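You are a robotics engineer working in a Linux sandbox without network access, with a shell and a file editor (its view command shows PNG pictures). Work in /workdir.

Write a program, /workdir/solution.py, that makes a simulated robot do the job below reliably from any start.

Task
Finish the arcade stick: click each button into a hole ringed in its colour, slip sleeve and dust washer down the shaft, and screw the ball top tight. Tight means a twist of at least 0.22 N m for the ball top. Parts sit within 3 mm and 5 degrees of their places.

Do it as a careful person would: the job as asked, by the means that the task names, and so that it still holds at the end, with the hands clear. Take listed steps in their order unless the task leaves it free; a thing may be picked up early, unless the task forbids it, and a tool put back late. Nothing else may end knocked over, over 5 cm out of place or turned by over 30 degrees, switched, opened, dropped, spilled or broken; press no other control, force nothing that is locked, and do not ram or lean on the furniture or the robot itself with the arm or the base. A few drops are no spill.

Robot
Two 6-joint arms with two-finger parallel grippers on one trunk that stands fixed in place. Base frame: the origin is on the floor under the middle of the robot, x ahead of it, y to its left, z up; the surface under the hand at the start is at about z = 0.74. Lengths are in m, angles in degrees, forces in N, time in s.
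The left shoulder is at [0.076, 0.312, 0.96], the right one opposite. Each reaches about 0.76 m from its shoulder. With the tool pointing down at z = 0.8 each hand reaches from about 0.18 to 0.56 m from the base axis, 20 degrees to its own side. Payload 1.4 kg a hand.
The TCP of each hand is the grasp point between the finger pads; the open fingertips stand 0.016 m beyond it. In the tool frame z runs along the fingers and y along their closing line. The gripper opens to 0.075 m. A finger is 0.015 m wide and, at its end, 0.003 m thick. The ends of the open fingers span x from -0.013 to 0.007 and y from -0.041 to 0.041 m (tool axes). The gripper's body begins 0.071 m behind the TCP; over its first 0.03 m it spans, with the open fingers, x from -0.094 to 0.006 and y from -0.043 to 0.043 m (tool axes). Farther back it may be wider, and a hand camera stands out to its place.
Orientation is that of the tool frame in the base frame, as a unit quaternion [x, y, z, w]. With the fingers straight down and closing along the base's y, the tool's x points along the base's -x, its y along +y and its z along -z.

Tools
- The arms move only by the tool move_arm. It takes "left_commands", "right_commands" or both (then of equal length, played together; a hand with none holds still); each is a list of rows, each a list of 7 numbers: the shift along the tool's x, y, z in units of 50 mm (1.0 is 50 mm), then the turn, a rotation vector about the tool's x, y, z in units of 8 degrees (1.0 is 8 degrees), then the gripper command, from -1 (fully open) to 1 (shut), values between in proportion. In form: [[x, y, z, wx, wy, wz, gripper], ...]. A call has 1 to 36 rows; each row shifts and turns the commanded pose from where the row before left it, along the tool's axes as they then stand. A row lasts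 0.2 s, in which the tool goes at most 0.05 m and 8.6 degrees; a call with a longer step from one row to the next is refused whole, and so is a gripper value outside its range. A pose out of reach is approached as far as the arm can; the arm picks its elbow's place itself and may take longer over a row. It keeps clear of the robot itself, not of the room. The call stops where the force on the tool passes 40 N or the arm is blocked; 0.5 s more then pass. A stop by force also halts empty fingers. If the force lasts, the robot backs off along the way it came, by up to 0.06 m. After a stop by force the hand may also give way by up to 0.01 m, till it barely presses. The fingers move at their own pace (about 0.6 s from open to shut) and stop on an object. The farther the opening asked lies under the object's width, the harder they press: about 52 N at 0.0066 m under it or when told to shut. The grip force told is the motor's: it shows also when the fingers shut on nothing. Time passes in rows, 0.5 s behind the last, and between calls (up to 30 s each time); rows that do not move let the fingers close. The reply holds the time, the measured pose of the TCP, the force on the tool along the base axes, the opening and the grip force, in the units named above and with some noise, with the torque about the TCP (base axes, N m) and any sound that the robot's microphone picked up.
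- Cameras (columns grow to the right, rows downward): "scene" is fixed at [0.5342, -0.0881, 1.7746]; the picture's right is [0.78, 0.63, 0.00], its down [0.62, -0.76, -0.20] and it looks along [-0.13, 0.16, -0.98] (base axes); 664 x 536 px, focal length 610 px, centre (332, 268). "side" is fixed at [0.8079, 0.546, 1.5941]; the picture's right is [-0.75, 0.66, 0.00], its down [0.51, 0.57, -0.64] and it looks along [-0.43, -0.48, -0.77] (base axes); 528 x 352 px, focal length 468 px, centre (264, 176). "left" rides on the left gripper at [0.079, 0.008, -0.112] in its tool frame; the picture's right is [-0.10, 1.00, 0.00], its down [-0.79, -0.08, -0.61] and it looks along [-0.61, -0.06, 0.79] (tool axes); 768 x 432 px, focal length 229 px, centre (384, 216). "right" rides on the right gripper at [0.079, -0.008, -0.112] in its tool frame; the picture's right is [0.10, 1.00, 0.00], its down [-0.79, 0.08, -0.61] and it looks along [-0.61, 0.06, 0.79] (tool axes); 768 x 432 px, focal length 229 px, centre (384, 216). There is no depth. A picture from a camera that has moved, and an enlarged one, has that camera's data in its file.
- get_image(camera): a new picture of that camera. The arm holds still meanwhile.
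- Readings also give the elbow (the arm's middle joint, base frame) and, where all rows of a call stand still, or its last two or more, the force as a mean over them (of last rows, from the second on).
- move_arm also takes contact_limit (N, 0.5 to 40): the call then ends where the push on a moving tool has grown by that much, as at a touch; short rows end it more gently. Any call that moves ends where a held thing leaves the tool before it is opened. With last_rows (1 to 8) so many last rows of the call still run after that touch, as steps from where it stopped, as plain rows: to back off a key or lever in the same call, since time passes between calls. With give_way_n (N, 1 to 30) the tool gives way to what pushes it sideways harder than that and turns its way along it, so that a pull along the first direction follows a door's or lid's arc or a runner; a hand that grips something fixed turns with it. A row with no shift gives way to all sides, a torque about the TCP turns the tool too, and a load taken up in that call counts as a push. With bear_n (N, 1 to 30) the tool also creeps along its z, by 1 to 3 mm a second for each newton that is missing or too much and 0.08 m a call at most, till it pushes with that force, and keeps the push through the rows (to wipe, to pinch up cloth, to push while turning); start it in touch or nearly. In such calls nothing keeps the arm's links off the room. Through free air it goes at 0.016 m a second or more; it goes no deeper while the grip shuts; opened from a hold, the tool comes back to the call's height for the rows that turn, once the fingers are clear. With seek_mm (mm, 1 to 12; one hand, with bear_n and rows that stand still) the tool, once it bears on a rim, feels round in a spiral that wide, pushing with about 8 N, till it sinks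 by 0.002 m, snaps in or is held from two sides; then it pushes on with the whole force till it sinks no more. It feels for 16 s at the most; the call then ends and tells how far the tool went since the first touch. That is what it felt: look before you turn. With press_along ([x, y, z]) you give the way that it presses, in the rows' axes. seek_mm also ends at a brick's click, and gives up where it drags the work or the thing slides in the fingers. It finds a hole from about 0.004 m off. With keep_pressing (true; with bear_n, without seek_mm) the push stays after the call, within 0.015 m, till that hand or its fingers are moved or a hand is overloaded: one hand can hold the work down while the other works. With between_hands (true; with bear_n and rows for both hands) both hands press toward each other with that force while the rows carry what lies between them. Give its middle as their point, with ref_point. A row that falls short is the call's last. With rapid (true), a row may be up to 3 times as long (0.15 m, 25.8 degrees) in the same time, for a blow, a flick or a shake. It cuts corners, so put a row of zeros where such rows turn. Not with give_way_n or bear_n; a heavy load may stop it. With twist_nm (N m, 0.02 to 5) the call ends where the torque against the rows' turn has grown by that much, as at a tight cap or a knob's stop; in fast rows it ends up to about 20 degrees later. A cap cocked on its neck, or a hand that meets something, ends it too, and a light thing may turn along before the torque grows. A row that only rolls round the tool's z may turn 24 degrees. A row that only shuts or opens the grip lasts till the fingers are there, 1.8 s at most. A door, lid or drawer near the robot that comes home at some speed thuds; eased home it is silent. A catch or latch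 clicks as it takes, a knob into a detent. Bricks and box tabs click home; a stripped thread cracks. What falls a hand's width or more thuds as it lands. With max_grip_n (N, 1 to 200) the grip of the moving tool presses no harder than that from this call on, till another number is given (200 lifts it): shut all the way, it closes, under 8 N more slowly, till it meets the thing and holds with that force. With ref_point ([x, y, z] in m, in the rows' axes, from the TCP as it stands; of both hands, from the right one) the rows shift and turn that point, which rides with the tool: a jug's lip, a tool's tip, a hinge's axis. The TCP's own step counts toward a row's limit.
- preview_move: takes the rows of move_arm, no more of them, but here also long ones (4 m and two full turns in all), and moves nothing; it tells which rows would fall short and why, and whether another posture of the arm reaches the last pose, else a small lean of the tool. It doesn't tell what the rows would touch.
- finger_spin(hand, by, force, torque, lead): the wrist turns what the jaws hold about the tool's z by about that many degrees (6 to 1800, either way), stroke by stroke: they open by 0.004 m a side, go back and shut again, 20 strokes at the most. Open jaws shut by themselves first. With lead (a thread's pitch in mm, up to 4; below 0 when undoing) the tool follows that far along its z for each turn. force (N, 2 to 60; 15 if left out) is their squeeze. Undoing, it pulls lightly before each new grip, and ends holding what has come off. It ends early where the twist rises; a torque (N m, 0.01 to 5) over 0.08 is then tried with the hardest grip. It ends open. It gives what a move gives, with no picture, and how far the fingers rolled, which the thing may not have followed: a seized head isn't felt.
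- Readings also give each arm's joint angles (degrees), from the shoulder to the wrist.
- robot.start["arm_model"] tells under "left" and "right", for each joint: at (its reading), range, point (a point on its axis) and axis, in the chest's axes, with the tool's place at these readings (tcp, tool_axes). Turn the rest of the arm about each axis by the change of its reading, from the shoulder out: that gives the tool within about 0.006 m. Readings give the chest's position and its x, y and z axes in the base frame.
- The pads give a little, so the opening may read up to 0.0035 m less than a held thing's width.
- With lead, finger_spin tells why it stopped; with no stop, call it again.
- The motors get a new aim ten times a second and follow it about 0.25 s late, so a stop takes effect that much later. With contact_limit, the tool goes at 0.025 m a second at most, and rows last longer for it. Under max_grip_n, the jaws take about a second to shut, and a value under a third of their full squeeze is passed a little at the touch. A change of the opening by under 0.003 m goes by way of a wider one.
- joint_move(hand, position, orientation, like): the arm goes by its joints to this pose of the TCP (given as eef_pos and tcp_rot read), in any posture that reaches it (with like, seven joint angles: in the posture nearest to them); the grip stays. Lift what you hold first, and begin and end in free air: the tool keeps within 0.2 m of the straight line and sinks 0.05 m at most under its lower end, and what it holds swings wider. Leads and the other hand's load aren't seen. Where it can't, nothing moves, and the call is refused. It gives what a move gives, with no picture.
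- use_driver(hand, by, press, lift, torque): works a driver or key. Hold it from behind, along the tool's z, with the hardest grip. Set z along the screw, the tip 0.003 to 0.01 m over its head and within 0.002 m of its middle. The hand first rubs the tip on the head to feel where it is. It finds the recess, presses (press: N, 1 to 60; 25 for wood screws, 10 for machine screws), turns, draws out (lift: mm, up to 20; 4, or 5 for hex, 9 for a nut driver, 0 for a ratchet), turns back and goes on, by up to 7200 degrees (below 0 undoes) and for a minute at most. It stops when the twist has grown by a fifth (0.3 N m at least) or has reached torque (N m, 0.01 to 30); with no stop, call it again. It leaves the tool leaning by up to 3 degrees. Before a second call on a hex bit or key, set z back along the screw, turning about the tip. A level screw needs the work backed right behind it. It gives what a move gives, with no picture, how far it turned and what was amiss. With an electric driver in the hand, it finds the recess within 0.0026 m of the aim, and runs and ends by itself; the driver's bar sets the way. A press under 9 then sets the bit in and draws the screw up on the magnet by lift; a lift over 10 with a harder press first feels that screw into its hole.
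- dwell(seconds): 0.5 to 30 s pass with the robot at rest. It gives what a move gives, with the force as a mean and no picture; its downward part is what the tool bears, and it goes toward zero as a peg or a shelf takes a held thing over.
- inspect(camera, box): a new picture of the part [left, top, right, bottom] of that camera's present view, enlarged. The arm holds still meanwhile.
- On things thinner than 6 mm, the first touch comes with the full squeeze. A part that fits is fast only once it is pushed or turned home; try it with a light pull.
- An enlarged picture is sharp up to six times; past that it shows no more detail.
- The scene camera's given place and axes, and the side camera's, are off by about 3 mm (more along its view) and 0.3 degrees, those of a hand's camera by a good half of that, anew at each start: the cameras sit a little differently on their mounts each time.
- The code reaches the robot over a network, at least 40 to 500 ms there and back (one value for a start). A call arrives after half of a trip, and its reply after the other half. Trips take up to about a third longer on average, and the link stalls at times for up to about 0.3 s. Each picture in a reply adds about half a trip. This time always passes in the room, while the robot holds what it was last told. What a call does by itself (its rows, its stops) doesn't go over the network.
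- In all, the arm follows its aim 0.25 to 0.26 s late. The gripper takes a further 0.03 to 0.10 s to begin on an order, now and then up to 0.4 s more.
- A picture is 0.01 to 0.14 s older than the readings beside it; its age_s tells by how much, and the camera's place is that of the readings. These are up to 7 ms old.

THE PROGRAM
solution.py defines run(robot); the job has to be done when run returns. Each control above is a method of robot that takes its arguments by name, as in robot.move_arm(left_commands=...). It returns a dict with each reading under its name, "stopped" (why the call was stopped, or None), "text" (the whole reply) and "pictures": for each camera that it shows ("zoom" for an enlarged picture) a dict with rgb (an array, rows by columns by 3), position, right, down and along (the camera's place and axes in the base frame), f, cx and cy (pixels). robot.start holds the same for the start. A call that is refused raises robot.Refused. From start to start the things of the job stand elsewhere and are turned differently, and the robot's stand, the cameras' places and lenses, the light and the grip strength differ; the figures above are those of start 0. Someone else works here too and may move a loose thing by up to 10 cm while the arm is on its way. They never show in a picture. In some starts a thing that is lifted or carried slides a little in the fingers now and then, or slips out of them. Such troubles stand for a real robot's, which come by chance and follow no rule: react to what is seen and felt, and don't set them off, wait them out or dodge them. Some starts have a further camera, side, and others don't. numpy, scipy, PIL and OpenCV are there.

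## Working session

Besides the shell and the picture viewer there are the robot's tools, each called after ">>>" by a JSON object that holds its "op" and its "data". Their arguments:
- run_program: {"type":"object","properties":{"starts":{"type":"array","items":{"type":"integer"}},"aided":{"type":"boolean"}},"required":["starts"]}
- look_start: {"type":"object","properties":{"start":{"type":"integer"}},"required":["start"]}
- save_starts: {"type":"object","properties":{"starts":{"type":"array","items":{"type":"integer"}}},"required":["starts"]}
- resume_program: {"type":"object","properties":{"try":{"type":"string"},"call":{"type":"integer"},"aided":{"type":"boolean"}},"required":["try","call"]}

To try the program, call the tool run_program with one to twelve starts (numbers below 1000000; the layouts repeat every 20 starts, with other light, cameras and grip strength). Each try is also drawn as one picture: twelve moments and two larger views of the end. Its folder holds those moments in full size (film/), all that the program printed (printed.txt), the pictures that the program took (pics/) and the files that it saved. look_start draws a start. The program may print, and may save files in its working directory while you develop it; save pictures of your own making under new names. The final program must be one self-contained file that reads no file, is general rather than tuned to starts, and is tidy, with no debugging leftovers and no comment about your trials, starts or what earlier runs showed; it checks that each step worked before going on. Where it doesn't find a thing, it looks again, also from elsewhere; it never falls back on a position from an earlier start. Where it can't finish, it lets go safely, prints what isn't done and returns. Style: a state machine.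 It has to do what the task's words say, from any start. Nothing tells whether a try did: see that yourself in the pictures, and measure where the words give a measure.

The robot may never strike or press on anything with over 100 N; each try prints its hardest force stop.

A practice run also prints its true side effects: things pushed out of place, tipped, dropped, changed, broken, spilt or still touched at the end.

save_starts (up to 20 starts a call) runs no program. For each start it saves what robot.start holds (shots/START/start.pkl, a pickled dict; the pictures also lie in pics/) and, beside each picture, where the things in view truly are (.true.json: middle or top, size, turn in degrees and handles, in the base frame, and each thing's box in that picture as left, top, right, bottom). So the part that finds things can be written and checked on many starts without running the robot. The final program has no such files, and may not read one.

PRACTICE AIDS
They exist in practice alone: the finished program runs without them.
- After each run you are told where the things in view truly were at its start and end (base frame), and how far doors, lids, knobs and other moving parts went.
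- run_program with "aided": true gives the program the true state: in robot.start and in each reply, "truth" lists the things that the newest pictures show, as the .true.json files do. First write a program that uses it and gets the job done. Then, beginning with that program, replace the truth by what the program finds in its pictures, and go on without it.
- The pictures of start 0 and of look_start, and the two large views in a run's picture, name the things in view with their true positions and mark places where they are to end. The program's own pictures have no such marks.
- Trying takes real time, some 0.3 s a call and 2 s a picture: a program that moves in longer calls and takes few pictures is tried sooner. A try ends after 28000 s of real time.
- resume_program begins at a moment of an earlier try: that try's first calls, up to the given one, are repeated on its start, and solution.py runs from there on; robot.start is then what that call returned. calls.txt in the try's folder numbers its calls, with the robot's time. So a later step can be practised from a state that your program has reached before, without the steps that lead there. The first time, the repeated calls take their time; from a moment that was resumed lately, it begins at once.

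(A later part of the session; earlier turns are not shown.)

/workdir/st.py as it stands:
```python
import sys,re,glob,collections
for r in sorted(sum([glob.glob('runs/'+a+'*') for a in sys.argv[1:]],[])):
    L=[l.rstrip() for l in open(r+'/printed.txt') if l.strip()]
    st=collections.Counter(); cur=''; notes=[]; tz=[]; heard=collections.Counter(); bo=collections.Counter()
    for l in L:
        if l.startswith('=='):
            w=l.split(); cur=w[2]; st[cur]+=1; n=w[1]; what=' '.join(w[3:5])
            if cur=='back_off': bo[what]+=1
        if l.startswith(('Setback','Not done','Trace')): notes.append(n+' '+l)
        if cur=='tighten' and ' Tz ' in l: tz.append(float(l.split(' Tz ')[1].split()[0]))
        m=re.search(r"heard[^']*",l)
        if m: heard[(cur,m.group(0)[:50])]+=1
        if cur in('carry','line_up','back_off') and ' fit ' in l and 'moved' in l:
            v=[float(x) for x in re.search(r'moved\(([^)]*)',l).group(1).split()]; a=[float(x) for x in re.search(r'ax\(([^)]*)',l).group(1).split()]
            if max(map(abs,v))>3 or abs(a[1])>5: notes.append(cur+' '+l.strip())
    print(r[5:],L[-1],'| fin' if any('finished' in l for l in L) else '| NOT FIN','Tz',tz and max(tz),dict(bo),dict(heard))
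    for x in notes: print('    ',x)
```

>>> {"op": "run_program", "data": {"starts": [64,65,66,67,68,69,70,71,72,73,74,75]}}

```text
start 64: the program ran to its end; ended at 690 s after 501 calls; force stops 0; side effects: none; picture: runs/021_start64/film.png
truly, at the start (base frame, m): arcade stick case middle [0.379, -0.006, 0.79], turned -88.0 degrees; shaft sleeve middle [0.451, 0.202, 0.761], turned 92.0 degrees; dust washer middle [0.437, 0.25, 0.76], turned 92.0 degrees; red arcade button middle [0.383, -0.195, 0.762], turned 92.0 degrees; green arcade button middle [0.307, 0.182, 0.762], turned 92.0 degrees; yellow arcade button middle [0.321, -0.261, 0.762], turned 92.0 degrees; blue arcade button middle [0.369, 0.248, 0.762], turned 92.0 degrees; blue arcade button middle [0.319, -0.197, 0.762], turned 92.0 degrees; red arcade button middle [0.305, 0.246, 0.762], turned 92.0 degrees; green arcade button middle [0.371, 0.184, 0.762], turned 92.0 degrees; yellow arcade button middle [0.385, -0.259, 0.762], turned 92.0 degrees; white arcade button middle [0.445, -0.194, 0.762], turned 92.0 degrees; white arcade button middle [0.447, -0.258, 0.762], turned 92.0 degrees; ball top middle [0.422, 0.171, 0.764], turned 92.0 degrees; kit board middle [0.379, -0.006, 0.751], turned -88.0 degrees; red t-shirt middle [0.626, 0.453, 0.809], its own corners (two of the hem, then the upper outer ends) [[0.785, 0.494, 0.798], [0.783, 0.404, 0.8], [0.679, 0.352, 0.809], [0.684, 0.553, 0.808]], the middle of its top edge [0.807, 0.449, 0.785], 28% lying open
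truly, at the end (base frame, m): arcade stick case middle [0.379, -0.005, 0.79], turned -88.0 degrees; shaft sleeve middle [0.371, 0.08, 0.811], turned 50.0 degrees; dust washer middle [0.371, 0.079, 0.799], turned 66.0 degrees; red arcade button middle [0.353, -0.074, 0.792], turned 112.0 degrees; green arcade button middle [0.337, 0.006, 0.792], turned 71.0 degrees; yellow arcade button middle [0.349, -0.114, 0.792], turned 116.0 degrees; blue arcade button middle [0.352, -0.034, 0.792], turned 53.0 degrees; blue arcade button middle [0.399, -0.072, 0.792], turned 104.0 degrees; red arcade button middle [0.383, 0.007, 0.792], turned 62.0 degrees; green arcade button middle [0.395, -0.112, 0.792], turned 61.0 degrees; yellow arcade button middle [0.398, -0.032, 0.792], turned 123.0 degrees; white arcade button middle [0.447, -0.051, 0.792], turned 110.0 degrees; white arcade button middle [0.448, -0.095, 0.792], turned 113.0 degrees; ball top middle [0.371, 0.08, 0.84], turned 116.0 degrees; red t-shirt middle [0.626, 0.453, 0.809], its own corners (two of the hem, then the upper outer ends) [[0.785, 0.494, 0.798], [0.783, 0.404, 0.8], [0.679, 0.352, 0.809], [0.684, 0.553, 0.808]], the middle of its top edge [0.807, 0.449, 0.785], 28% lying open; teal t-shirt middle [0.627, 0.453, 0.789], its own corners (two of the hem, then the upper outer ends) [[0.785, 0.495, 0.786], [0.783, 0.403, 0.787], [0.679, 0.352, 0.788], [0.684, 0.553, 0.788]], the middle of its top edge [0.81, 0.449, 0.781], 29% lying open

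start 65: the program ran to its end; ended at 565 s after 522 calls; force stops 0; side effects: none; picture: runs/021_start65/film.png
truly, at the start (base frame, m): arcade stick case middle [0.44, 0.034, 0.79], turned -93.0 degrees; shaft sleeve middle [0.528, 0.234, 0.761], turned 87.0 degrees; dust washer middle [0.518, 0.284, 0.76], turned 87.0 degrees; red arcade button middle [0.429, -0.156, 0.762], turned 87.0 degrees; green arcade button middle [0.383, 0.227, 0.762], turned 87.0 degrees; yellow arcade button middle [0.362, -0.217, 0.762], turned 87.0 degrees; blue arcade button middle [0.45, 0.287, 0.762], turned 87.0 degrees; blue arcade button middle [0.365, -0.153, 0.762], turned 87.0 degrees; red arcade button middle [0.387, 0.29, 0.762], turned 87.0 degrees; green arcade button middle [0.447, 0.223, 0.762], turned 87.0 degrees; yellow arcade button middle [0.426, -0.22, 0.762], turned 87.0 degrees; white arcade button middle [0.491, -0.159, 0.762], turned 87.0 degrees; white arcade button middle [0.488, -0.223, 0.762], turned 87.0 degrees; ball top middle [0.497, 0.206, 0.764], turned 87.0 degrees; kit board middle [0.44, 0.034, 0.751], turned -93.0 degrees
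truly, at the end (base frame, m): arcade stick case middle [0.44, 0.034, 0.79], turned -93.0 degrees; shaft sleeve middle [0.439, 0.119, 0.811], turned 57.0 degrees; dust washer middle [0.44, 0.119, 0.799], turned 63.0 degrees; red arcade button middle [0.409, -0.032, 0.792], turned 103.0 degrees; green arcade button middle [0.399, 0.048, 0.792], turned 65.0 degrees; yellow arcade button middle [0.401, -0.072, 0.792], turned 106.0 degrees; blue arcade button middle [0.411, 0.007, 0.792], turned 50.0 degrees; blue arcade button middle [0.455, -0.035, 0.792], turned 96.0 degrees; red arcade button middle [0.445, 0.046, 0.792], turned 56.0 degrees; green arcade button middle [0.447, -0.074, 0.792], turned 55.0 degrees; yellow arcade button middle [0.457, 0.005, 0.792], turned 113.0 degrees; white arcade button middle [0.504, -0.017, 0.792], turned 101.0 degrees; white arcade button middle [0.502, -0.061, 0.792], turned 106.0 degrees; ball top middle [0.439, 0.119, 0.84], turned 124.0 degrees

start 66: the program ran to its end; ended at 631 s after 553 calls; force stops 0; side effects: none; picture: runs/021_start66/film.png
truly, at the start (base frame, m): arcade stick case middle [0.373, 0.005, 0.79], turned -90.0 degrees; shaft sleeve middle [0.449, 0.211, 0.761], turned 90.0 degrees; dust washer middle [0.437, 0.26, 0.76], turned 90.0 degrees; red arcade button middle [0.372, -0.185, 0.762], turned 90.0 degrees; green arcade button middle [0.306, 0.195, 0.762], turned 90.0 degrees; yellow arcade button middle [0.309, -0.249, 0.762], turned 90.0 degrees; blue arcade button middle [0.369, 0.259, 0.762], turned 90.0 degrees; blue arcade button middle [0.308, -0.185, 0.762], turned 90.0 degrees; red arcade button middle [0.305, 0.259, 0.762], turned 90.0 degrees;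 green arcade button middle [0.37, 0.195, 0.762], turned 90.0 degrees; yellow arcade button middle [0.373, -0.249, 0.762], turned 90.0 degrees; white arcade button middle [0.434, -0.184, 0.762], turned 90.0 degrees; white arcade button middle [0.435, -0.248, 0.762], turned 90.0 degrees; ball top middle [0.42, 0.181, 0.764], turned 90.0 degrees; kit board middle [0.373, 0.005, 0.751], turned -90.0 degrees
truly, at the end (base frame, m): arcade stick case middle [0.373, 0.006, 0.79], turned -90.0 degrees; shaft sleeve middle [0.367, 0.091, 0.811], turned 45.0 degrees; dust washer middle [0.367, 0.09, 0.799], turned 63.0 degrees; red arcade button middle [0.345, -0.062, 0.792], turned 109.0 degrees; green arcade button middle [0.331, 0.018, 0.792], turned 65.0 degrees; yellow arcade button middle [0.34, -0.102, 0.792], turned 114.0 degrees; blue arcade button middle [0.345, -0.022, 0.792], turned 49.0 degrees; blue arcade button middle [0.391, -0.062, 0.792], turned 101.0 degrees; red arcade button middle [0.377, 0.018, 0.792], turned 57.0 degrees; green arcade button middle [0.386, -0.102, 0.792], turned 57.0 degrees; yellow arcade button middle [0.391, -0.022, 0.792], turned 120.0 degrees; white arcade button middle [0.439, -0.042, 0.792], turned 107.0 degrees; white arcade button middle [0.439, -0.086, 0.792], turned 111.0 degrees; ball top middle [0.366, 0.091, 0.84], turned 111.0 degrees; red t-shirt middle [0.626, 0.453, 0.809], its own corners (two of the hem, then the upper outer ends) [[0.785, 0.494, 0.798], [0.783, 0.404, 0.8], [0.679, 0.352, 0.809], [0.684, 0.553, 0.808]], the middle of its top edge [0.807, 0.449, 0.785], 28% lying open; teal t-shirt middle [0.627, 0.453, 0.789], its own corners (two of the hem, then the upper outer ends) [[0.785, 0.495, 0.786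], [0.783, 0.403, 0.787], [0.679, 0.352, 0.788], [0.684, 0.553, 0.788]], the middle of its top edge [0.81, 0.449, 0.781], 29% lying open

start 67: the program ran to its end; ended at 615 s after 563 calls; force stops 0; side effects: none; picture: runs/021_start67/film.png
truly, at the start (base frame, m): arcade stick case middle [0.392, -0.012, 0.79], turned -87.0 degrees; shaft sleeve middle [0.461, 0.196, 0.761], turned 93.0 degrees; dust washer middle [0.447, 0.244, 0.76], turned 93.0 degrees; red arcade button middle [0.399, -0.202, 0.762], turned 93.0 degrees; green arcade button middle [0.318, 0.174, 0.762], turned 93.0 degrees; yellow arcade button middle [0.337, -0.269, 0.762], turned 93.0 degrees; blue arcade button middle [0.379, 0.241, 0.762], turned 93.0 degrees; blue arcade button middle [0.335, -0.205, 0.762], turned 93.0 degrees; red arcade button middle [0.315, 0.238, 0.762], turned 93.0 degrees; green arcade button middle [0.382, 0.177, 0.762], turned 93.0 degrees; yellow arcade button middle [0.401, -0.266, 0.762], turned 93.0 degrees; white arcade button middle [0.46, -0.2, 0.762], turned 93.0 degrees; white arcade button middle [0.463, -0.264, 0.762], turned 93.0 degrees; ball top middle [0.433, 0.164, 0.764], turned 93.0 degrees; frame bar middle [0.52, 0.669, 0.749], turned -180.0 degrees; red t-shirt middle [0.627, 0.453, 0.809], its own corners (two of the hem, then the upper outer ends) [[0.785, 0.494, 0.798], [0.783, 0.403, 0.8], [0.68, 0.352, 0.809], [0.684, 0.552, 0.808]], the middle of its top edge [0.807, 0.449, 0.785], 28% lying open
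truly, at the end (base frame, m): arcade stick case middle [0.393, -0.012, 0.79], turned -88.0 degrees; shaft sleeve middle [0.384, 0.073, 0.811], turned 56.0 degrees; dust washer middle [0.384, 0.073, 0.799], turned 66.0 degrees; red arcade button middle [0.367, -0.081, 0.792], turned 112.0 degrees; green arcade button middle [0.35, -0.001, 0.792], turned 72.0 degrees; yellow arcade button middle [0.363, -0.121, 0.792], turned 116.0 degrees; blue arcade button middle [0.366, -0.041, 0.792], turned 55.0 degrees; blue arcade button middle [0.413, -0.079, 0.792], turned 107.0 degrees; red arcade button middle [0.396, 0.001, 0.792], turned 64.0 degrees; green arcade button middle [0.409, -0.119, 0.792], turned 63.0 degrees; yellow arcade button middle [0.412, -0.039, 0.792], turned 105.0 degrees; white arcade button middle [0.461, -0.057, 0.792], turned 109.0 degrees; white arcade button middle [0.462, -0.101, 0.792], turned 114.0 degrees; ball top middle [0.383, 0.073, 0.84], turned 114.0 degrees; red t-shirt middle [0.627, 0.453, 0.809], its own corners (two of the hem, then the upper outer ends) [[0.785, 0.494, 0.798], [0.783, 0.403, 0.8], [0.68, 0.352, 0.809], [0.684, 0.552, 0.808]], the middle of its top edge [0.807, 0.449, 0.785], 28% lying open; teal t-shirt middle [0.627, 0.453, 0.789], its own corners (two of the hem, then the upper outer ends) [[0.785, 0.494, 0.786], [0.783, 0.403, 0.787], [0.68, 0.352, 0.788], [0.684, 0.552, 0.788]], the middle of its top edge [0.81, 0.449, 0.781], 29% lying open

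start 68: the program ran to its end; ended at 541 s after 529 calls; force stops 0; side effects: none; picture: runs/021_start68/film.png
truly, at the start (base frame, m): arcade stick case middle [0.426, -0.006, 0.79], turned -94.0 degrees; shaft sleeve middle [0.518, 0.193, 0.761], turned 86.0 degrees; dust washer middle [0.51, 0.243, 0.76], turned 86.0 degrees; red arcade button middle [0.411, -0.195, 0.762], turned 86.0 degrees; green arcade button middle [0.373, 0.188, 0.762], turned 86.0 degrees; yellow arcade button middle [0.343, -0.255, 0.762], turned 86.0 degrees; blue arcade button middle [0.442, 0.248, 0.762], turned 86.0 degrees; blue arcade button middle [0.347, -0.191, 0.762], turned 86.0 degrees; red arcade button middle [0.378, 0.252, 0.762], turned 86.0 degrees; green arcade button middle [0.437, 0.184, 0.762], turned 86.0 degrees; yellow arcade button middle [0.407, -0.259, 0.762], turned 86.0 degrees; white arcade button middle [0.473, -0.2, 0.762], turned 86.0 degrees; white arcade button middle [0.469, -0.264, 0.762], turned 86.0 degrees; ball top middle [0.486, 0.165, 0.764], turned 86.0 degrees; kit board middle [0.426, -0.006, 0.751], turned -94.0 degrees; frame bar middle [0.52, 0.669, 0.749], turned -180.0 degrees
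truly, at the end (base frame, m): arcade stick case middle [0.426, -0.005, 0.79], turned -94.0 degrees; shaft sleeve middle [0.426, 0.08, 0.811], turned 56.0 degrees; dust washer middle [0.426, 0.08, 0.799], turned 62.0 degrees; red arcade button middle [0.394, -0.071, 0.792], turned 103.0 degrees; green arcade button middle [0.385, 0.01, 0.792], turned 64.0 degrees; yellow arcade button middle [0.385, -0.11, 0.792], turned 108.0 degrees; blue arcade button middle [0.396, -0.031, 0.792], turned 50.0 degrees; blue arcade button middle [0.439, -0.074, 0.792], turned 97.0 degrees; red arcade button middle [0.431, 0.007, 0.792], turned 56.0 degrees; green arcade button middle [0.431, -0.114, 0.792], turned 55.0 degrees; yellow arcade button middle [0.442, -0.034, 0.792], turned 114.0 degrees; white arcade button middle [0.489, -0.057, 0.792], turned 103.0 degrees; white arcade button middle [0.486, -0.101, 0.792], turned 106.0 degrees; ball top middle [0.426, 0.08, 0.84], turned 111.0 degrees; red t-shirt middle [0.627, 0.453, 0.809], its own corners (two of the hem, then the upper outer ends) [[0.785, 0.494, 0.798], [0.783, 0.403, 0.8], [0.68, 0.352, 0.809], [0.684, 0.552, 0.808]], the middle of its top edge [0.807, 0.449, 0.785], 28% lying open; teal t-shirt middle [0.627, 0.453, 0.789], its own corners (two of the hem, then the upper outer ends) [[0.785, 0.494, 0.786], [0.783, 0.403, 0.787], [0.68, 0.352, 0.788], [0.684, 0.552, 0.788]], the middle of its top edge [0.81, 0.449, 0.781], 29% lying open

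start 69: the program ran to its end; ended at 645 s after 526 calls; force stops 0; side effects: none; picture: runs/021_start69/film.png
truly, at the start (base frame, m): arcade stick case middle [0.395, 0.04, 0.79], turned -84.0 degrees; shaft sleeve middle [0.452, 0.252, 0.761], turned 96.0 degrees; dust washer middle [0.435, 0.3, 0.76], turned 96.0 degrees; red arcade button middle [0.413, -0.149, 0.762], turned 96.0 degrees; green arcade button middle [0.31, 0.223, 0.762], turned 96.0 degrees; yellow arcade button middle [0.356, -0.219, 0.762], turned 96.0 degrees; blue arcade button middle [0.367, 0.293, 0.762], turned 96.0 degrees; blue arcade button middle [0.349, -0.155, 0.762], turned 96.0 degrees; red arcade button middle [0.304, 0.286, 0.762], turned 96.0 degrees; green arcade button middle [0.374, 0.229, 0.762], turned 96.0 degrees; yellow arcade button middle [0.42, -0.212, 0.762], turned 96.0 degrees; white arcade button middle [0.475, -0.142, 0.762], turned 96.0 degrees; white arcade button middle [0.481, -0.206, 0.762], turned 96.0 degrees; ball top middle [0.425, 0.22, 0.764], turned 96.0 degrees; kit board middle [0.395, 0.04, 0.751], turned -84.0 degrees
truly, at the end (base frame, m): arcade stick case middle [0.396, 0.041, 0.79], turned -84.0 degrees; shaft sleeve middle [0.382, 0.125, 0.811], turned 48.0 degrees; dust washer middle [0.382, 0.124, 0.799], turned 67.0 degrees; red arcade button middle [0.375, -0.03, 0.792], turned 113.0 degrees; green arcade button middle [0.353, 0.049, 0.792], turned 72.0 degrees; yellow arcade button middle [0.373, -0.07, 0.792], turned 116.0 degrees; blue arcade button middle [0.371, 0.01, 0.792], turned 54.0 degrees; blue arcade button middle [0.421, -0.025, 0.792], turned 107.0 degrees; red arcade button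 middle [0.398, 0.053, 0.792], turned 62.0 degrees; green arcade button middle [0.419, -0.065, 0.792], turned 63.0 degrees; yellow arcade button middle [0.416, 0.015, 0.792], turned 123.0 degrees; white arcade button middle [0.466, 0.0, 0.792], turned 112.0 degrees; white arcade button middle [0.471, -0.044, 0.792], turned 113.0 degrees; ball top middle [0.381, 0.125, 0.84], turned 118.0 degrees; red t-shirt middle [0.627, 0.503, 0.809], its own corners (two of the hem, then the upper outer ends) [[0.785, 0.544, 0.798], [0.783, 0.453, 0.8], [0.68, 0.402, 0.809], [0.684, 0.602, 0.808]], the middle of its top edge [0.807, 0.499, 0.785], 28% lying open; teal t-shirt middle [0.627, 0.503, 0.789], its own corners (two of the hem, then the upper outer ends) [[0.785, 0.544, 0.786], [0.783, 0.453, 0.787], [0.68, 0.402, 0.788], [0.684, 0.602, 0.788]], the middle of its top edge [0.81, 0.499, 0.781], 29% lying open

start 70: the program ran to its end; ended at 617 s after 518 calls; force stops 0; side effects: none; picture: runs/021_start70/film.png
truly, at the start (base frame, m): arcade stick case middle [0.434, 0.055, 0.79], turned -83.0 degrees; shaft sleeve middle [0.488, 0.268, 0.761], turned 97.0 degrees; dust washer middle [0.47, 0.315, 0.76], turned 97.0 degrees; red arcade button middle [0.454, -0.134, 0.762], turned 97.0 degrees; green arcade button middle [0.347, 0.237, 0.762], turned 97.0 degrees; yellow arcade button middle [0.397, -0.205, 0.762], turned 97.0 degrees; blue arcade button middle [0.403, 0.307, 0.762], turned 97.0 degrees; blue arcade button middle [0.39, -0.141, 0.762], turned 97.0 degrees; red arcade button middle [0.339, 0.3, 0.762], turned 97.0 degrees; green arcade button middle [0.41, 0.244, 0.762], turned 97.0 degrees; yellow arcade button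 middle [0.461, -0.197, 0.762], turned 97.0 degrees; white arcade button middle [0.515, -0.127, 0.762], turned 97.0 degrees; white arcade button middle [0.522, -0.19, 0.762], turned 97.0 degrees; ball top middle [0.462, 0.235, 0.764], turned 97.0 degrees; red t-shirt middle [0.627, 0.503, 0.809], its own corners (two of the hem, then the upper outer ends) [[0.785, 0.544, 0.798], [0.783, 0.453, 0.8], [0.68, 0.402, 0.809], [0.684, 0.602, 0.808]], the middle of its top edge [0.807, 0.499, 0.785], 28% lying open
truly, at the end (base frame, m): arcade stick case middle [0.434, 0.056, 0.79], turned -84.0 degrees; shaft sleeve middle [0.419, 0.14, 0.811], turned 56.0 degrees; dust washer middle [0.419, 0.14, 0.799], turned 70.0 degrees; red arcade button middle [0.414, -0.015, 0.792], turned 113.0 degrees; green arcade button middle [0.391, 0.063, 0.792], turned 72.0 degrees; yellow arcade button middle [0.412, -0.055, 0.792], turned 115.0 degrees; blue arcade button middle [0.409, 0.025, 0.792], turned 57.0 degrees; blue arcade button middle [0.46, -0.01, 0.792], turned 108.0 degrees; red arcade button middle [0.437, 0.068, 0.792], turned 64.0 degrees; green arcade button middle [0.458, -0.05, 0.792], turned 62.0 degrees; yellow arcade button middle [0.455, 0.03, 0.792], turned 121.0 degrees; white arcade button middle [0.505, 0.016, 0.792], turned 111.0 degrees; white arcade button middle [0.51, -0.028, 0.792], turned 115.0 degrees; ball top middle [0.419, 0.14, 0.84], turned 117.0 degrees; red t-shirt middle [0.627, 0.503, 0.809], its own corners (two of the hem, then the upper outer ends) [[0.785, 0.544, 0.798], [0.783, 0.453, 0.8], [0.68, 0.402, 0.809], [0.684, 0.602, 0.808]], the middle of its top edge [0.807, 0.499, 0.785], 28% lying open; teal t-shirt middle [0.627,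 0.503, 0.789], its own corners (two of the hem, then the upper outer ends) [[0.785, 0.544, 0.786], [0.783, 0.453, 0.787], [0.68, 0.402, 0.788], [0.684, 0.602, 0.788]], the middle of its top edge [0.81, 0.499, 0.781], 29% lying open

start 71: the program ran to its end; ended at 684 s after 531 calls; force stops 0; side effects: none; picture: runs/021_start71/film.png
truly, at the start (base frame, m): arcade stick case middle [0.424, -0.055, 0.79], turned -91.0 degrees; shaft sleeve middle [0.506, 0.148, 0.761], turned 89.0 degrees; dust washer middle [0.495, 0.197, 0.76], turned 89.0 degrees; red arcade button middle [0.418, -0.245, 0.762], turned 89.0 degrees; green arcade button middle [0.361, 0.136, 0.762], turned 89.0 degrees; yellow arcade button middle [0.353, -0.308, 0.762], turned 89.0 degrees; blue arcade button middle [0.427, 0.199, 0.762], turned 89.0 degrees; blue arcade button middle [0.354, -0.244, 0.762], turned 89.0 degrees; red arcade button middle [0.363, 0.2, 0.762], turned 89.0 degrees; green arcade button middle [0.425, 0.135, 0.762], turned 89.0 degrees; yellow arcade button middle [0.417, -0.309, 0.762], turned 89.0 degrees; white arcade button middle [0.48, -0.246, 0.762], turned 89.0 degrees; white arcade button middle [0.479, -0.31, 0.762], turned 89.0 degrees; ball top middle [0.475, 0.119, 0.764], turned 89.0 degrees; red t-shirt middle [0.626, 0.403, 0.809], its own corners (two of the hem, then the upper outer ends) [[0.785, 0.444, 0.798], [0.783, 0.354, 0.8], [0.679, 0.302, 0.809], [0.684, 0.503, 0.808]], the middle of its top edge [0.807, 0.399, 0.785], 28% lying open; frame bar middle [0.52, 0.619, 0.749], turned -180.0 degrees
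truly, at the end (base frame, m): arcade stick case middle [0.424, -0.055, 0.79], turned -91.0 degrees; shaft sleeve middle [0.42, 0.03, 0.811], turned 36.0 degrees; dust washer middle [0.421, 0.031, 0.799], turned 66.0 degrees; red arcade button middle [0.395, -0.122, 0.792], turned 108.0 degrees; green arcade button middle [0.434, -0.163, 0.792], turned 54.0 degrees; yellow arcade button middle [0.388, -0.162, 0.792], turned 114.0 degrees; blue arcade button middle [0.395, -0.082, 0.792], turned 55.0 degrees; blue arcade button middle [0.441, -0.123, 0.792], turned 103.0 degrees; red arcade button middle [0.428, -0.043, 0.792], turned 63.0 degrees; green arcade button middle [0.382, -0.042, 0.792], turned 67.0 degrees; yellow arcade button middle [0.441, -0.083, 0.792], turned 122.0 degrees; white arcade button middle [0.489, -0.104, 0.792], turned 106.0 degrees; white arcade button middle [0.488, -0.148, 0.792], turned 110.0 degrees; ball top middle [0.419, 0.031, 0.84], turned 116.0 degrees; red t-shirt middle [0.626, 0.403, 0.809], its own corners (two of the hem, then the upper outer ends) [[0.785, 0.444, 0.798], [0.783, 0.354, 0.8], [0.679, 0.302, 0.809], [0.684, 0.503, 0.808]], the middle of its top edge [0.807, 0.399, 0.785], 28% lying open; teal t-shirt middle [0.627, 0.403, 0.789], its own corners (two of the hem, then the upper outer ends) [[0.785, 0.445, 0.786], [0.783, 0.353, 0.787], [0.679, 0.302, 0.788], [0.684, 0.503, 0.788]], the middle of its top edge [0.81, 0.399, 0.781], 29% lying open

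start 72: the program ran to its end; ended at 540 s after 520 calls; force stops 0; side effects: none; picture: runs/021_start72/film.png
truly, at the start (base frame, m): arcade stick case middle [0.486, 0.091, 0.79], turned -87.0 degrees; shaft sleeve middle [0.551, 0.3, 0.761], turned 93.0 degrees; dust washer middle [0.536, 0.348, 0.76], turned 93.0 degrees; red arcade button middle [0.495, -0.099, 0.762], turned 93.0 degrees; green arcade button middle [0.408, 0.276, 0.762], turned 93.0 degrees; yellow arcade button middle [0.435, -0.167, 0.762], turned 93.0 degrees; blue arcade button middle [0.468, 0.344, 0.762], turned 93.0 degrees; blue arcade button middle [0.431, -0.103, 0.762], turned 93.0 degrees; red arcade button middle [0.404, 0.34, 0.762], turned 93.0 degrees; green arcade button middle [0.472, 0.28, 0.762], turned 93.0 degrees; yellow arcade button middle [0.499, -0.163, 0.762], turned 93.0 degrees; white arcade button middle [0.557, -0.095, 0.762], turned 93.0 degrees; white arcade button middle [0.561, -0.159, 0.762], turned 93.0 degrees; ball top middle [0.523, 0.268, 0.764], turned 93.0 degrees
truly, at the end (base frame, m): arcade stick case middle [0.486, 0.091, 0.79], turned -86.0 degrees; shaft sleeve middle [0.475, 0.176, 0.811], turned 70.0 degrees; dust washer middle [0.475, 0.176, 0.799], turned 70.0 degrees; red arcade button middle [0.462, 0.022, 0.792], turned 107.0 degrees; green arcade button middle [0.443, 0.101, 0.792], turned 70.0 degrees; yellow arcade button middle [0.458, -0.018, 0.792], turned 108.0 degrees; blue arcade button middle [0.459, 0.062, 0.792], turned 57.0 degrees; blue arcade button middle [0.508, 0.025, 0.792], turned 110.0 degrees; red arcade button middle [0.489, 0.104, 0.792], turned 61.0 degrees; green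 arcade button middle [0.504, -0.016, 0.792], turned 61.0 degrees; yellow arcade button middle [0.505, 0.065, 0.792], turned 117.0 degrees; white arcade button middle [0.554, 0.048, 0.792], turned 106.0 degrees; white arcade button middle [0.557, 0.004, 0.792], turned 110.0 degrees; ball top middle [0.474, 0.176, 0.84], turned -21.0 degrees

start 73: the program ran to its end; ended at 549 s after 534 calls; force stops 0; side effects: none; picture: runs/021_start73/film.png
truly, at the start (base frame, m): arcade stick case middle [0.441, 0.099, 0.79], turned -96.0 degrees; shaft sleeve middle [0.541, 0.294, 0.761], turned 84.0 degrees; dust washer middle [0.534, 0.344, 0.76], turned 84.0 degrees; red arcade button middle [0.419, -0.09, 0.762], turned 84.0 degrees; green arcade button middle [0.396, 0.295, 0.762], turned 84.0 degrees; yellow arcade button middle [0.349, -0.147, 0.762], turned 84.0 degrees; blue arcade button middle [0.466, 0.352, 0.762], turned 84.0 degrees; blue arcade button middle [0.356, -0.083, 0.762], turned 84.0 degrees; red arcade button middle [0.403, 0.358, 0.762], turned 84.0 degrees; green arcade button middle [0.46, 0.288, 0.762], turned 84.0 degrees; yellow arcade button middle [0.412, -0.153, 0.762], turned 84.0 degrees; white arcade button middle [0.481, -0.096, 0.762], turned 84.0 degrees; white arcade button middle [0.474, -0.16, 0.762], turned 84.0 degrees; ball top middle [0.508, 0.268, 0.764], turned 84.0 degrees; kit board middle [0.441, 0.099, 0.751], turned -96.0 degrees
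truly, at the end (base frame, m): arcade stick case middle [0.442, 0.1, 0.79], turned -96.0 degrees; shaft sleeve middle [0.445, 0.185, 0.811], turned 67.0 degrees; dust washer middle [0.446, 0.185, 0.799], turned 61.0 degrees; red arcade button middle [0.407, 0.035, 0.792], turned 99.0 degrees; green arcade button middle [0.401, 0.116, 0.792], turned 56.0 degrees; yellow arcade button middle [0.396, -0.004, 0.792], turned 98.0 degrees; blue arcade button middle [0.411, 0.075, 0.792], turned 44.0 degrees; blue arcade button middle [0.452, 0.03, 0.792], turned 88.0 degrees; red arcade button middle [0.447, 0.111, 0.792], turned 48.0 degrees; green arcade button middle [0.442, -0.009, 0.792], turned 47.0 degrees; yellow arcade button middle [0.457, 0.07, 0.792], turned 105.0 degrees; white arcade button middle [0.502, 0.045, 0.792], turned 96.0 degrees; white arcade button middle [0.497, 0.001, 0.792], turned 100.0 degrees; ball top middle [0.445, 0.185, 0.84], turned -29.0 degrees

start 74: the program ran to its end; ended at 576 s after 564 calls; force stops 0; side effects: none; picture: runs/021_start74/film.png
truly, at the start (base frame, m): arcade stick case middle [0.441, 0.009, 0.79], turned -89.0 degrees; shaft sleeve middle [0.514, 0.216, 0.761], turned 91.0 degrees; dust washer middle [0.501, 0.264, 0.76], turned 91.0 degrees; red arcade button middle [0.443, -0.181, 0.762], turned 91.0 degrees; green arcade button middle [0.37, 0.197, 0.762], turned 91.0 degrees; yellow arcade button middle [0.381, -0.247, 0.762], turned 91.0 degrees; blue arcade button middle [0.433, 0.263, 0.762], turned 91.0 degrees; blue arcade button middle [0.379, -0.183, 0.762], turned 91.0 degrees; red arcade button middle [0.369, 0.261, 0.762], turned 91.0 degrees; green arcade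 button middle [0.434, 0.199, 0.762], turned 91.0 degrees; yellow arcade button middle [0.445, -0.245, 0.762], turned 91.0 degrees; white arcade button middle [0.505, -0.18, 0.762], turned 91.0 degrees; white arcade button middle [0.507, -0.244, 0.762], turned 91.0 degrees; ball top middle [0.485, 0.185, 0.764], turned 91.0 degrees; kit board middle [0.441, 0.009, 0.751], turned -89.0 degrees
truly, at the end (base frame, m): arcade stick case middle [0.441, 0.009, 0.79], turned -89.0 degrees; shaft sleeve middle [0.433, 0.094, 0.811], turned 50.0 degrees; dust washer middle [0.433, 0.094, 0.799], turned 68.0 degrees; red arcade button middle [0.414, -0.059, 0.792], turned 108.0 degrees; green arcade button middle [0.399, 0.02, 0.792], turned 70.0 degrees; yellow arcade button middle [0.409, -0.099, 0.792], turned 111.0 degrees; blue arcade button middle [0.413, -0.019, 0.792], turned 56.0 degrees; blue arcade button middle [0.46, -0.058, 0.792], turned 102.0 degrees; red arcade button middle [0.444, 0.021, 0.792], turned 63.0 degrees; green arcade button middle [0.455, -0.098, 0.792], turned 61.0 degrees; yellow arcade button middle [0.459, -0.018, 0.792], turned 117.0 degrees; white arcade button middle [0.508, -0.037, 0.792], turned 106.0 degrees; white arcade button middle [0.509, -0.081, 0.792], turned 109.0 degrees; ball top middle [0.433, 0.094, 0.84], turned 118.0 degrees; red t-shirt middle [0.627, 0.453, 0.809], its own corners (two of the hem, then the upper outer ends) [[0.785, 0.494, 0.798], [0.783, 0.403, 0.8], [0.68, 0.352, 0.809], [0.684, 0.552, 0.808]], the middle of its top edge [0.807, 0.449, 0.785], 28% lying open; teal t-shirt middle [0.627, 0.453, 0.789], its own corners (two of the hem, then the upper outer ends) [[0.785, 0.494, 0.786], [0.783, 0.403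, 0.787], [0.68, 0.352, 0.788], [0.684, 0.552, 0.788]], the middle of its top edge [0.81, 0.449, 0.781], 29% lying open

start 75: the program ran to its end; ended at 785 s after 688 calls; force stops 0; side effects: none; picture: runs/021_start75/film.png
truly, at the start (base frame, m): arcade stick case middle [0.484, -0.049, 0.79], turned -85.0 degrees; shaft sleeve middle [0.544, 0.162, 0.761], turned 95.0 degrees; dust washer middle [0.527, 0.21, 0.76], turned 95.0 degrees; red arcade button middle [0.499, -0.239, 0.762], turned 95.0 degrees; green arcade button middle [0.401, 0.134, 0.762], turned 95.0 degrees; yellow arcade button middle [0.44, -0.308, 0.762], turned 95.0 degrees; blue arcade button middle [0.46, 0.204, 0.762], turned 95.0 degrees; blue arcade button middle [0.435, -0.244, 0.762], turned 95.0 degrees; red arcade button middle [0.396, 0.198, 0.762], turned 95.0 degrees; green arcade button middle [0.465, 0.14, 0.762], turned 95.0 degrees; yellow arcade button middle [0.504, -0.302, 0.762], turned 95.0 degrees; white arcade button middle [0.56, -0.233, 0.762], turned 95.0 degrees; white arcade button middle [0.566, -0.297, 0.762], turned 95.0 degrees; ball top middle [0.516, 0.129, 0.764], turned 95.0 degrees; orange block middle [0.48, 0.727, 0.77], turned -90.0 degrees; frame bar middle [0.57, 0.619, 0.749], turned -180.0 degrees
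truly, at the end (base frame, m): arcade stick case middle [0.485, -0.05, 0.79], turned -85.0 degrees; shaft sleeve middle [0.472, 0.034, 0.811], turned 35.0 degrees; dust washer middle [0.472, 0.033, 0.799], turned 72.0 degrees; red arcade button middle [0.462, -0.12, 0.792], turned 111.0 degrees; green arcade button middle [0.506, -0.157, 0.792], turned 61.0 degrees; yellow arcade button middle [0.46, -0.16, 0.792], turned 115.0 degrees; blue arcade button middle [0.459, -0.08, 0.792], turned 64.0 degrees; blue arcade button middle [0.508, -0.116, 0.792], turned 108.0 degrees; red arcade button middle [0.488, -0.038, 0.792], turned 73.0 degrees; green arcade button middle [0.442, -0.042, 0.792], turned 75.0 degrees; yellow arcade button middle [0.505, -0.076, 0.792], turned 123.0 degrees; white arcade button middle [0.554, -0.092, 0.792], turned 110.0 degrees; white arcade button middle [0.558, -0.136, 0.792], turned 113.0 degrees; ball top middle [0.472, 0.034, 0.84], turned 97.0 degrees
```

```bash
cd /workdir && python st.py 021
```

```text
021_start64 END calls 501 wall 905 | fin Tz 0.48 {} {('press', 'heard: snap'): 10}
021_start65 END calls 522 wall 840 | fin Tz 0.44 {'red button': 1} {('press', 'heard: snap'): 10}
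021_start66 END calls 553 wall 877 | fin Tz 0.47 {'sleeve left': 1} {('press', 'heard: snap'): 10}
021_start67 END calls 563 wall 879 | fin Tz 0.53 {'yellow button': 1, 'blue button': 1, 'green button': 1} {('press', 'heard: snap'): 10}
     #86 Setback in approach: the yellow button isn't where it was seen
021_start68 END calls 529 wall 811 | fin Tz 0.5 {'yellow button': 1} {('press', 'heard: snap'): 10}
021_start69 END calls 526 wall 935 | fin Tz 0.46 {'yellow button': 1} {('press', 'heard: snap'): 10}
021_start70 END calls 518 wall 868 | fin Tz 0.53 {'sleeve left': 1} {('press', 'heard: snap'): 10}
021_start71 END calls 531 wall 934 | fin Tz 0.46 {'sleeve left': 1} {('press', 'heard: snap'): 10}
021_start72 END calls 520 wall 812 | fin Tz 0.48 {'white button': 1} {('press', 'heard: snap'): 10}
021_start73 END calls 534 wall 856 | fin Tz 0.49 {'ball top': 1} {('press', 'heard: snap'): 10}
021_start74 END calls 564 wall 863 | fin Tz 0.46 {'red button': 1, 'yellow button': 1} {('press', 'heard: snap'): 10}
     #425 Setback in grasp: something holds the hand up
021_start75 END calls 688 wall 1114 | fin Tz 0.49 {'green button': 3, 'sleeve left': 1, 'dust washer': 1} {('press', 'heard: snap'): 10}
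```

View /workdir/runs/021_start75/film.png

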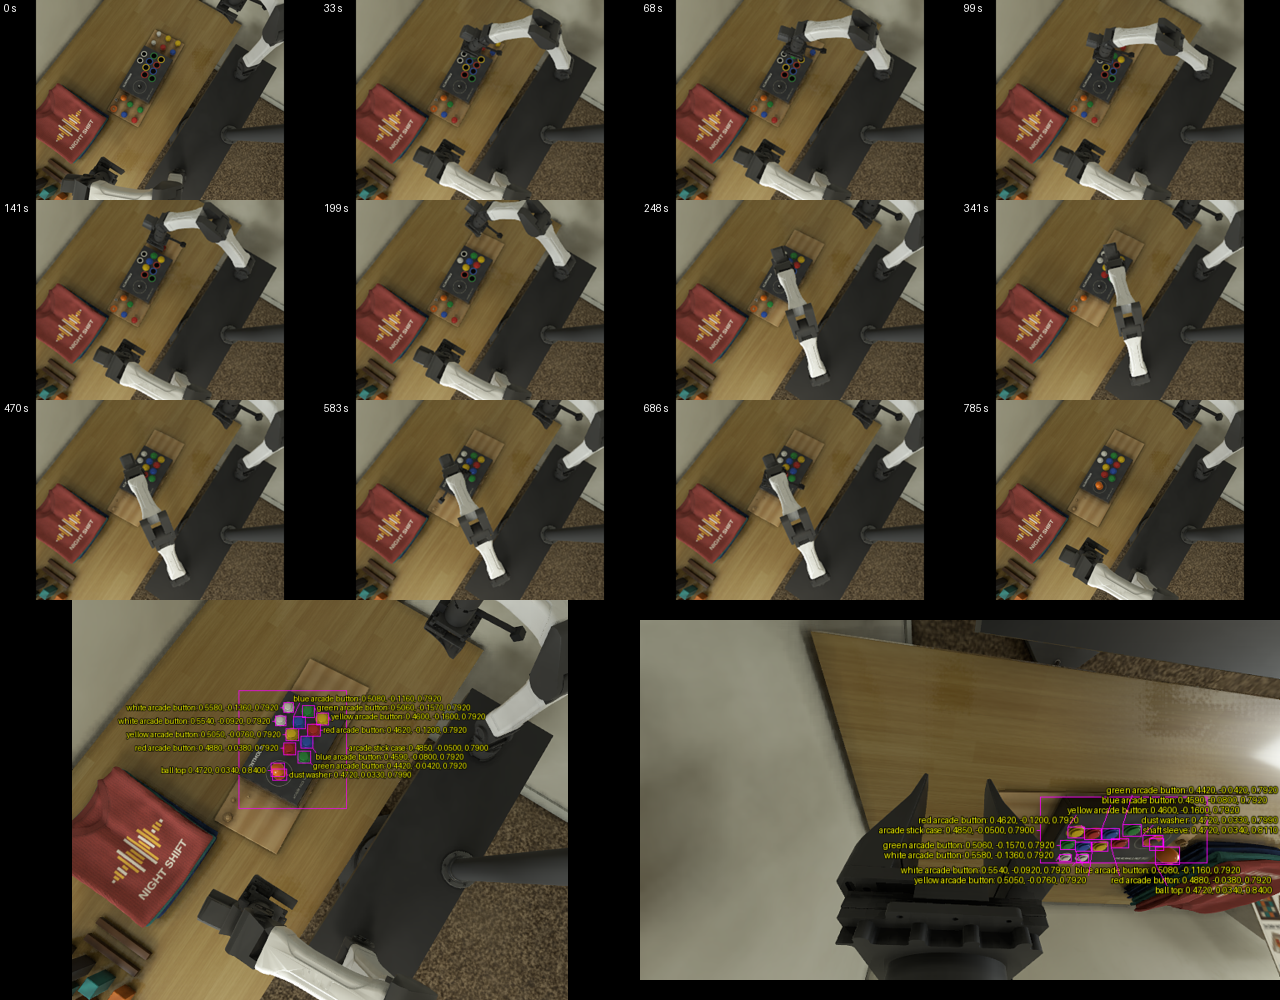

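```bash
cd /workdir && awk '/^== #41[0-9]|^== #40[5-9]/{p=1} p{print} /^== #46[0-9]/{exit}' runs/021_start74/printed.txt | cut -c1-220 | head -90
```

```text
== #406 insert dust washer left (-6.0 85.0) lean 10 swing 0 tries 0
  #407 311s l at(-6.3 84.2 27.2) lag(-2.0 2.2 1.0) 0.5 F(-4.3 2.6 -0.4) Tz 0.01 w 36.4 elb 87  
    #408 pnp 184 1.00 jump(1.1 0.9 2.4) 0.5 FOOT(1.1 -0.7 17.0)(-0.1 0.2)
  #409 312s l at(-5.4 84.9 23.5) lag(-0.9 1.2 4.0) 0.3 F(-0.2 0.0 0.6) Tz 0.03 w 36.4 elb 88  
    #410 pnp 187 0.99 jump(-0.3 0.0 0.2) 0.1 FOOT(1.1 -0.7 10.9)(-0.2 0.2)
  #411 313s l at(-5.7 85.1 20.0) lag(0.1 0.8 3.2) 0.3 F(-0.7 0.2 0.1) Tz -0.04 w 36.4 elb 88  
    #412 pnp 200 0.97 jump(0.3 -0.1 0.0) 0.0 FOOT(1.1 -0.7 7.2)(-0.4 0.4)
== #412 let_down dust washer left (-6.0 85.0) lean 10 swing 0 tries 0
  #413 314s l at(-5.6 85.4 19.6) lag(0.0 1.2 2.8) 0.2 F(0.1 0.2 0.4) Tz -0.02 w 47.5 elb 88  
  #414 316s l at(-6.4 85.9 42.8) lag(-0.8 1.7 -4.0) 0.5 F(0.8 -0.6 -0.2) Tz 0.03 w 47.5 elb 86  
    #415 pnp 212 0.99 jump(-0.4 -0.3 -0.8) 0.1
    #416 fit dust washer 0.87 tool(5.2 0.6 40.5) ax(-9.6 -1.3) moved(-0.5 0.1 0.2)
    placed 0 -> 0.6495048897927802
== #416 plan dust washer left (-6.0 85.0) lean 10 swing 0 tries 0
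== #416 gauge ball top left (-6.0 85.0) lean 10 swing 0 tries 0
  #417 317s l at(-8.1 87.9 61.9) lag(-0.2 1.8 -4.3) 0.9 F(0.4 -1.2 -0.4) Tz 0.02 w 62.5 elb 83  
  #418 320s l at(-7.4 84.0 65.4) lag(-0.3 0.9 -0.8) 0.6 F(-3.5 1.5 -0.6) Tz -0.03 w 62.5 elb 83  
    #419 pnp 204 1.00 jump(-2.6 -1.6 0.2) 0.4
  #420 326s l at(-3.3 89.8 67.2) lag(1.6 2.9 1.0) 0.2 F(-3.5 1.5 -0.4) Tz 0.05 w 62.5 elb 82  
    #421 pnp 197 0.98 jump(3.2 -0.4 0.4) 0.7
  #422 329s l at(-7.5 86.1 67.5) lag(0.4 0.1 1.2) 0.7 F(2.4 -1.7 -0.1) Tz -0.04 w 62.5 elb 83  
    skew [0.59 1.53 0.  ]
== #422 approach ball top left (-6.0 85.0) lean 10 swing 0 tries 0
  #423 330s l at(46.6 177.7 23.4) lag(0.9 0.3 3.7) 0.8 F(-1.2 0.9 0.5) Tz -0.05 w 42.5 elb 84  
    #424 pnp 236 0.97 jump(-0.1 -2.8 1.5) 1.1
    #425 fit ball top 0.99 tool(9.2 2.1 58.9) ax(-10.8 -1.7) moved(-0.6 -1.3 0.0)
== #425 grasp ball top left (-6.0 85.0) lean 10 swing 0 tries 0
  #426 332s l at(47.0 175.2 -1.0) lag(2.0 -0.6 4.2) 0.7 F(-0.3 0.7 1.0) Tz -0.03 w 42.5 elb 86  
    #427 fit ball top 0.92 tool(4.7 0.4 33.2) ax(-11.9 -0.7) moved(0.0 -0.3 0.4)
  #428 334s l at(47.7 176.1 -23.9) lag(3.6 -0.2 8.2) 0.8 F(-3.5 2.8 2.3) Tz -0.03 w 42.5 elb 87  
    #429 fit ball top 0.89 tool(1.4 -2.0 11.5) ax(-12.0 -2.3) moved(0.2 -0.9 0.5)
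  #430 335s l at(47.8 176.9 -26.0) lag(5.6 2.0 10.4) 1.1 F(-0.4 1.6 2.6) Tz 0.03 w 42.2 elb 88  
    #431 fit ball top 0.93 tool(0.8 -3.4 9.1) ax(-10.5 -4.0) moved(-0.4 -0.7 -0.1)
  #432 336s l at(47.8 177.3 -27.5) lag(7.7 5.0 11.1) 1.3 F(-0.4 1.6 3.3) Tz 0.02 w 42.4 elb 88  
    #433 fit ball top 0.93 tool(0.2 -3.6 7.7) ax(-10.0 -3.9) moved(0.2 -0.0 0.0)
Setback in grasp: something holds the hand up
== #433 retreat ball top left (-6.0 85.0) lean 10 swing 0 tries 0
  #434 337s l at(48.6 182.7 -26.8) lag(8.5 10.4 11.7) 1.7 F(0.1 3.3 3.4) Tz 0.11 w 53.9 elb 88  
  #435 339s l at(48.1 182.4 97.0) lag(-0.5 -0.3 -3.0) 0.9 F(-4.9 0.7 -1.1) Tz 0.00 w 54.4 elb 73  
== #435 survey ball top left (-6.0 85.0) lean 10 swing 0 tries 0
  #436 342s l at(-178.3 396.9 162.0) lag(3.0 2.4 -0.0) 0.5 F(1.5 0.0 0.0) Tz -0.01 w 54.4 elb 117  
    case (445.9 8.7 798.0) [('ball ', '(47.1 176.4 -50.0)', 0)]
== #440 plan ball top left (-6.0 85.0) lean 10 swing 0 tries 0
  #441 346s l at(-70.0 31.3 141.6) lag(-0.0 1.3 1.6) 0.5 F(-1.0 0.9 -0.4) Tz 0.00 w 54.4 elb 88  
    #442 pnp 248 1.00 jump(7.2 6.8 -4.5) 3.6
== #442 gauge ball top left (-6.0 85.0) lean 10 swing 0 tries 0
  #443 348s l at(-7.4 87.1 67.7) lag(0.5 1.0 1.5) 0.5 F(-2.3 2.0 0.1) Tz 0.02 w 63.3 elb 84  
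  #444 351s l at(-7.7 83.5 67.3) lag(-0.6 0.4 1.1) 0.5 F(-0.6 0.0 -1.0) Tz -0.05 w 63.3 elb 83  
    #445 pnp 202 1.00 jump(-2.3 -1.0 2.0) 1.4
  #446 356s l at(-4.2 88.5 64.5) lag(0.7 1.6 -1.7) 0.3 F(-2.4 2.7 -0.4) Tz 0.04 w 63.3 elb 83  
    #447 pnp 202 0.99 jump(0.3 0.0 0.1) 0.7
  #448 359s l at(-8.3 86.7 67.1) lag(-0.4 0.6 0.9) 0.5 F(1.8 -0.5 0.6) Tz -0.03 w 63.3 elb 83  
    skew [0.67 1.65 0.  ]
== #448 approach ball top left (-6.0 85.0) lean 10 swing 0 tries 0
  #449 362s l at(49.2 179.0 23.5) lag(2.2 0.4 3.8) 0.3 F(0.5 -1.0 1.1) Tz 0.04 w 43.4 elb 83  
    #450 pnp None
    #451 fit ball top 1.00 tool(11.7 0.3 58.4) ax(-10.4 -3.1) moved(4.6 2.7 0.9)
== #451 grasp ball top left (-6.0 85.0) lean 10 swing -70 tries 0
  #452 364s l at(49.7 182.8 -3.6) lag(2.4 0.7 3.0) 0.2 F(0.9 0.4 0.0) Tz -0.01 w 43.4 elb 86  
    #453 fit ball top 0.96 tool(3.0 -0.5 32.6) ax(-12.3 -2.6) moved(-0.3 -0.1 0.1)
  #454 365s l at(49.8 182.9 -28.6) lag(2.8 1.3 3.9) 0.3 F(-1.0 -0.5 0.4) Tz 0.03 w 43.4 elb 88  
    #455 fit ball top 0.95 tool(-1.9 -0.6 8.3) ax(-14.3 -0.8) moved(-0.7 -0.1 0.4)
  #456 366s l at(49.2 181.8 -28.2) lag(2.3 0.2 4.3) 0.4 F(1.8 -0.2 2.5) Tz -0.01 w 33.6 elb 88  
== #456 carry ball top left (-6.0 85.0) lean 10 swing -70 tries 0
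  #457 370s l at(-5.6 86.8 69.6) lag(1.0 1.4 -0.1) 0.6 F(0.9 -1.5 -0.3) Tz 0.01 w 33.6 elb 81  
    #458 fit ball top 0.97 tool(-1.7 -0.1 8.1) ax(-10.0 0.3) moved(-2.4 -0.1 -0.1)
== #458 line_up ball top left (-6.0 85.0) lean 10 swing -70 tries 0
    #459 pnp 211 1.00 jump(1.1 -0.4 -0.0) 0.4 FOOT(3.8 0.2 46.5)(0.8 -0.0)
  #460 371s l at(-9.5 88.0 64.3) lag(-0.2 3.2 -3.5) 1.1 F(2.4 -1.4 -0.1) Tz -0.06 w 33.6 elb 84  
    #461 pnp 203 1.00 jump(0.1 0.8 -0.2) 0.1 FOOT(-1.1 2.5 40.6)(0.9 -0.2)
  #462 372s l at(-7.7 85.1 62.9) lag(0.7 1.7 -1.0) 0.7 F(1.3 -0.1 -1.4) Tz -0.01 w 33.6 elb 85  
    #463 pnp 205 1.00 jump(0.1 -0.2 -0.2) 0.1 FOOT(1.2 -1.4 39.5)(-0.5 -0.1)
  #464 372s l at(-9.3 86.2 59.5) lag(0.1 1.8 -1.5) 0.9 F(1.2 -1.8 -0.5) Tz -0.05 w 33.6 elb 85  
    #465 pnp 198 1.00 jump(-0.1 0.0 0.1) 0.0 FOOT(-0.8 -0.2 36.2)(-0.3 -0.3)
  #466 373s l at(-9.4 86.5 59.4) lag(-0.7 1.7 -1.9) 0.9 F(0.2 -0.1 -0.5) Tz -0.02 w 33.6 elb 85  
    #467 pnp 198 1.00 jump(-0.1 -0.2 0.0) 0.0 FOOT(-0.8 -0.2 36.2)(-0.3 -0.3)
    #468 fit ball top 0.95 tool(-1.7 -0.2 8.1) ax(-10.0 0.3) moved(-0.0 -0.0 0.0)
== #468 insert ball top left (-6.0 85.0) lean 10 swing -70 tries 0
```

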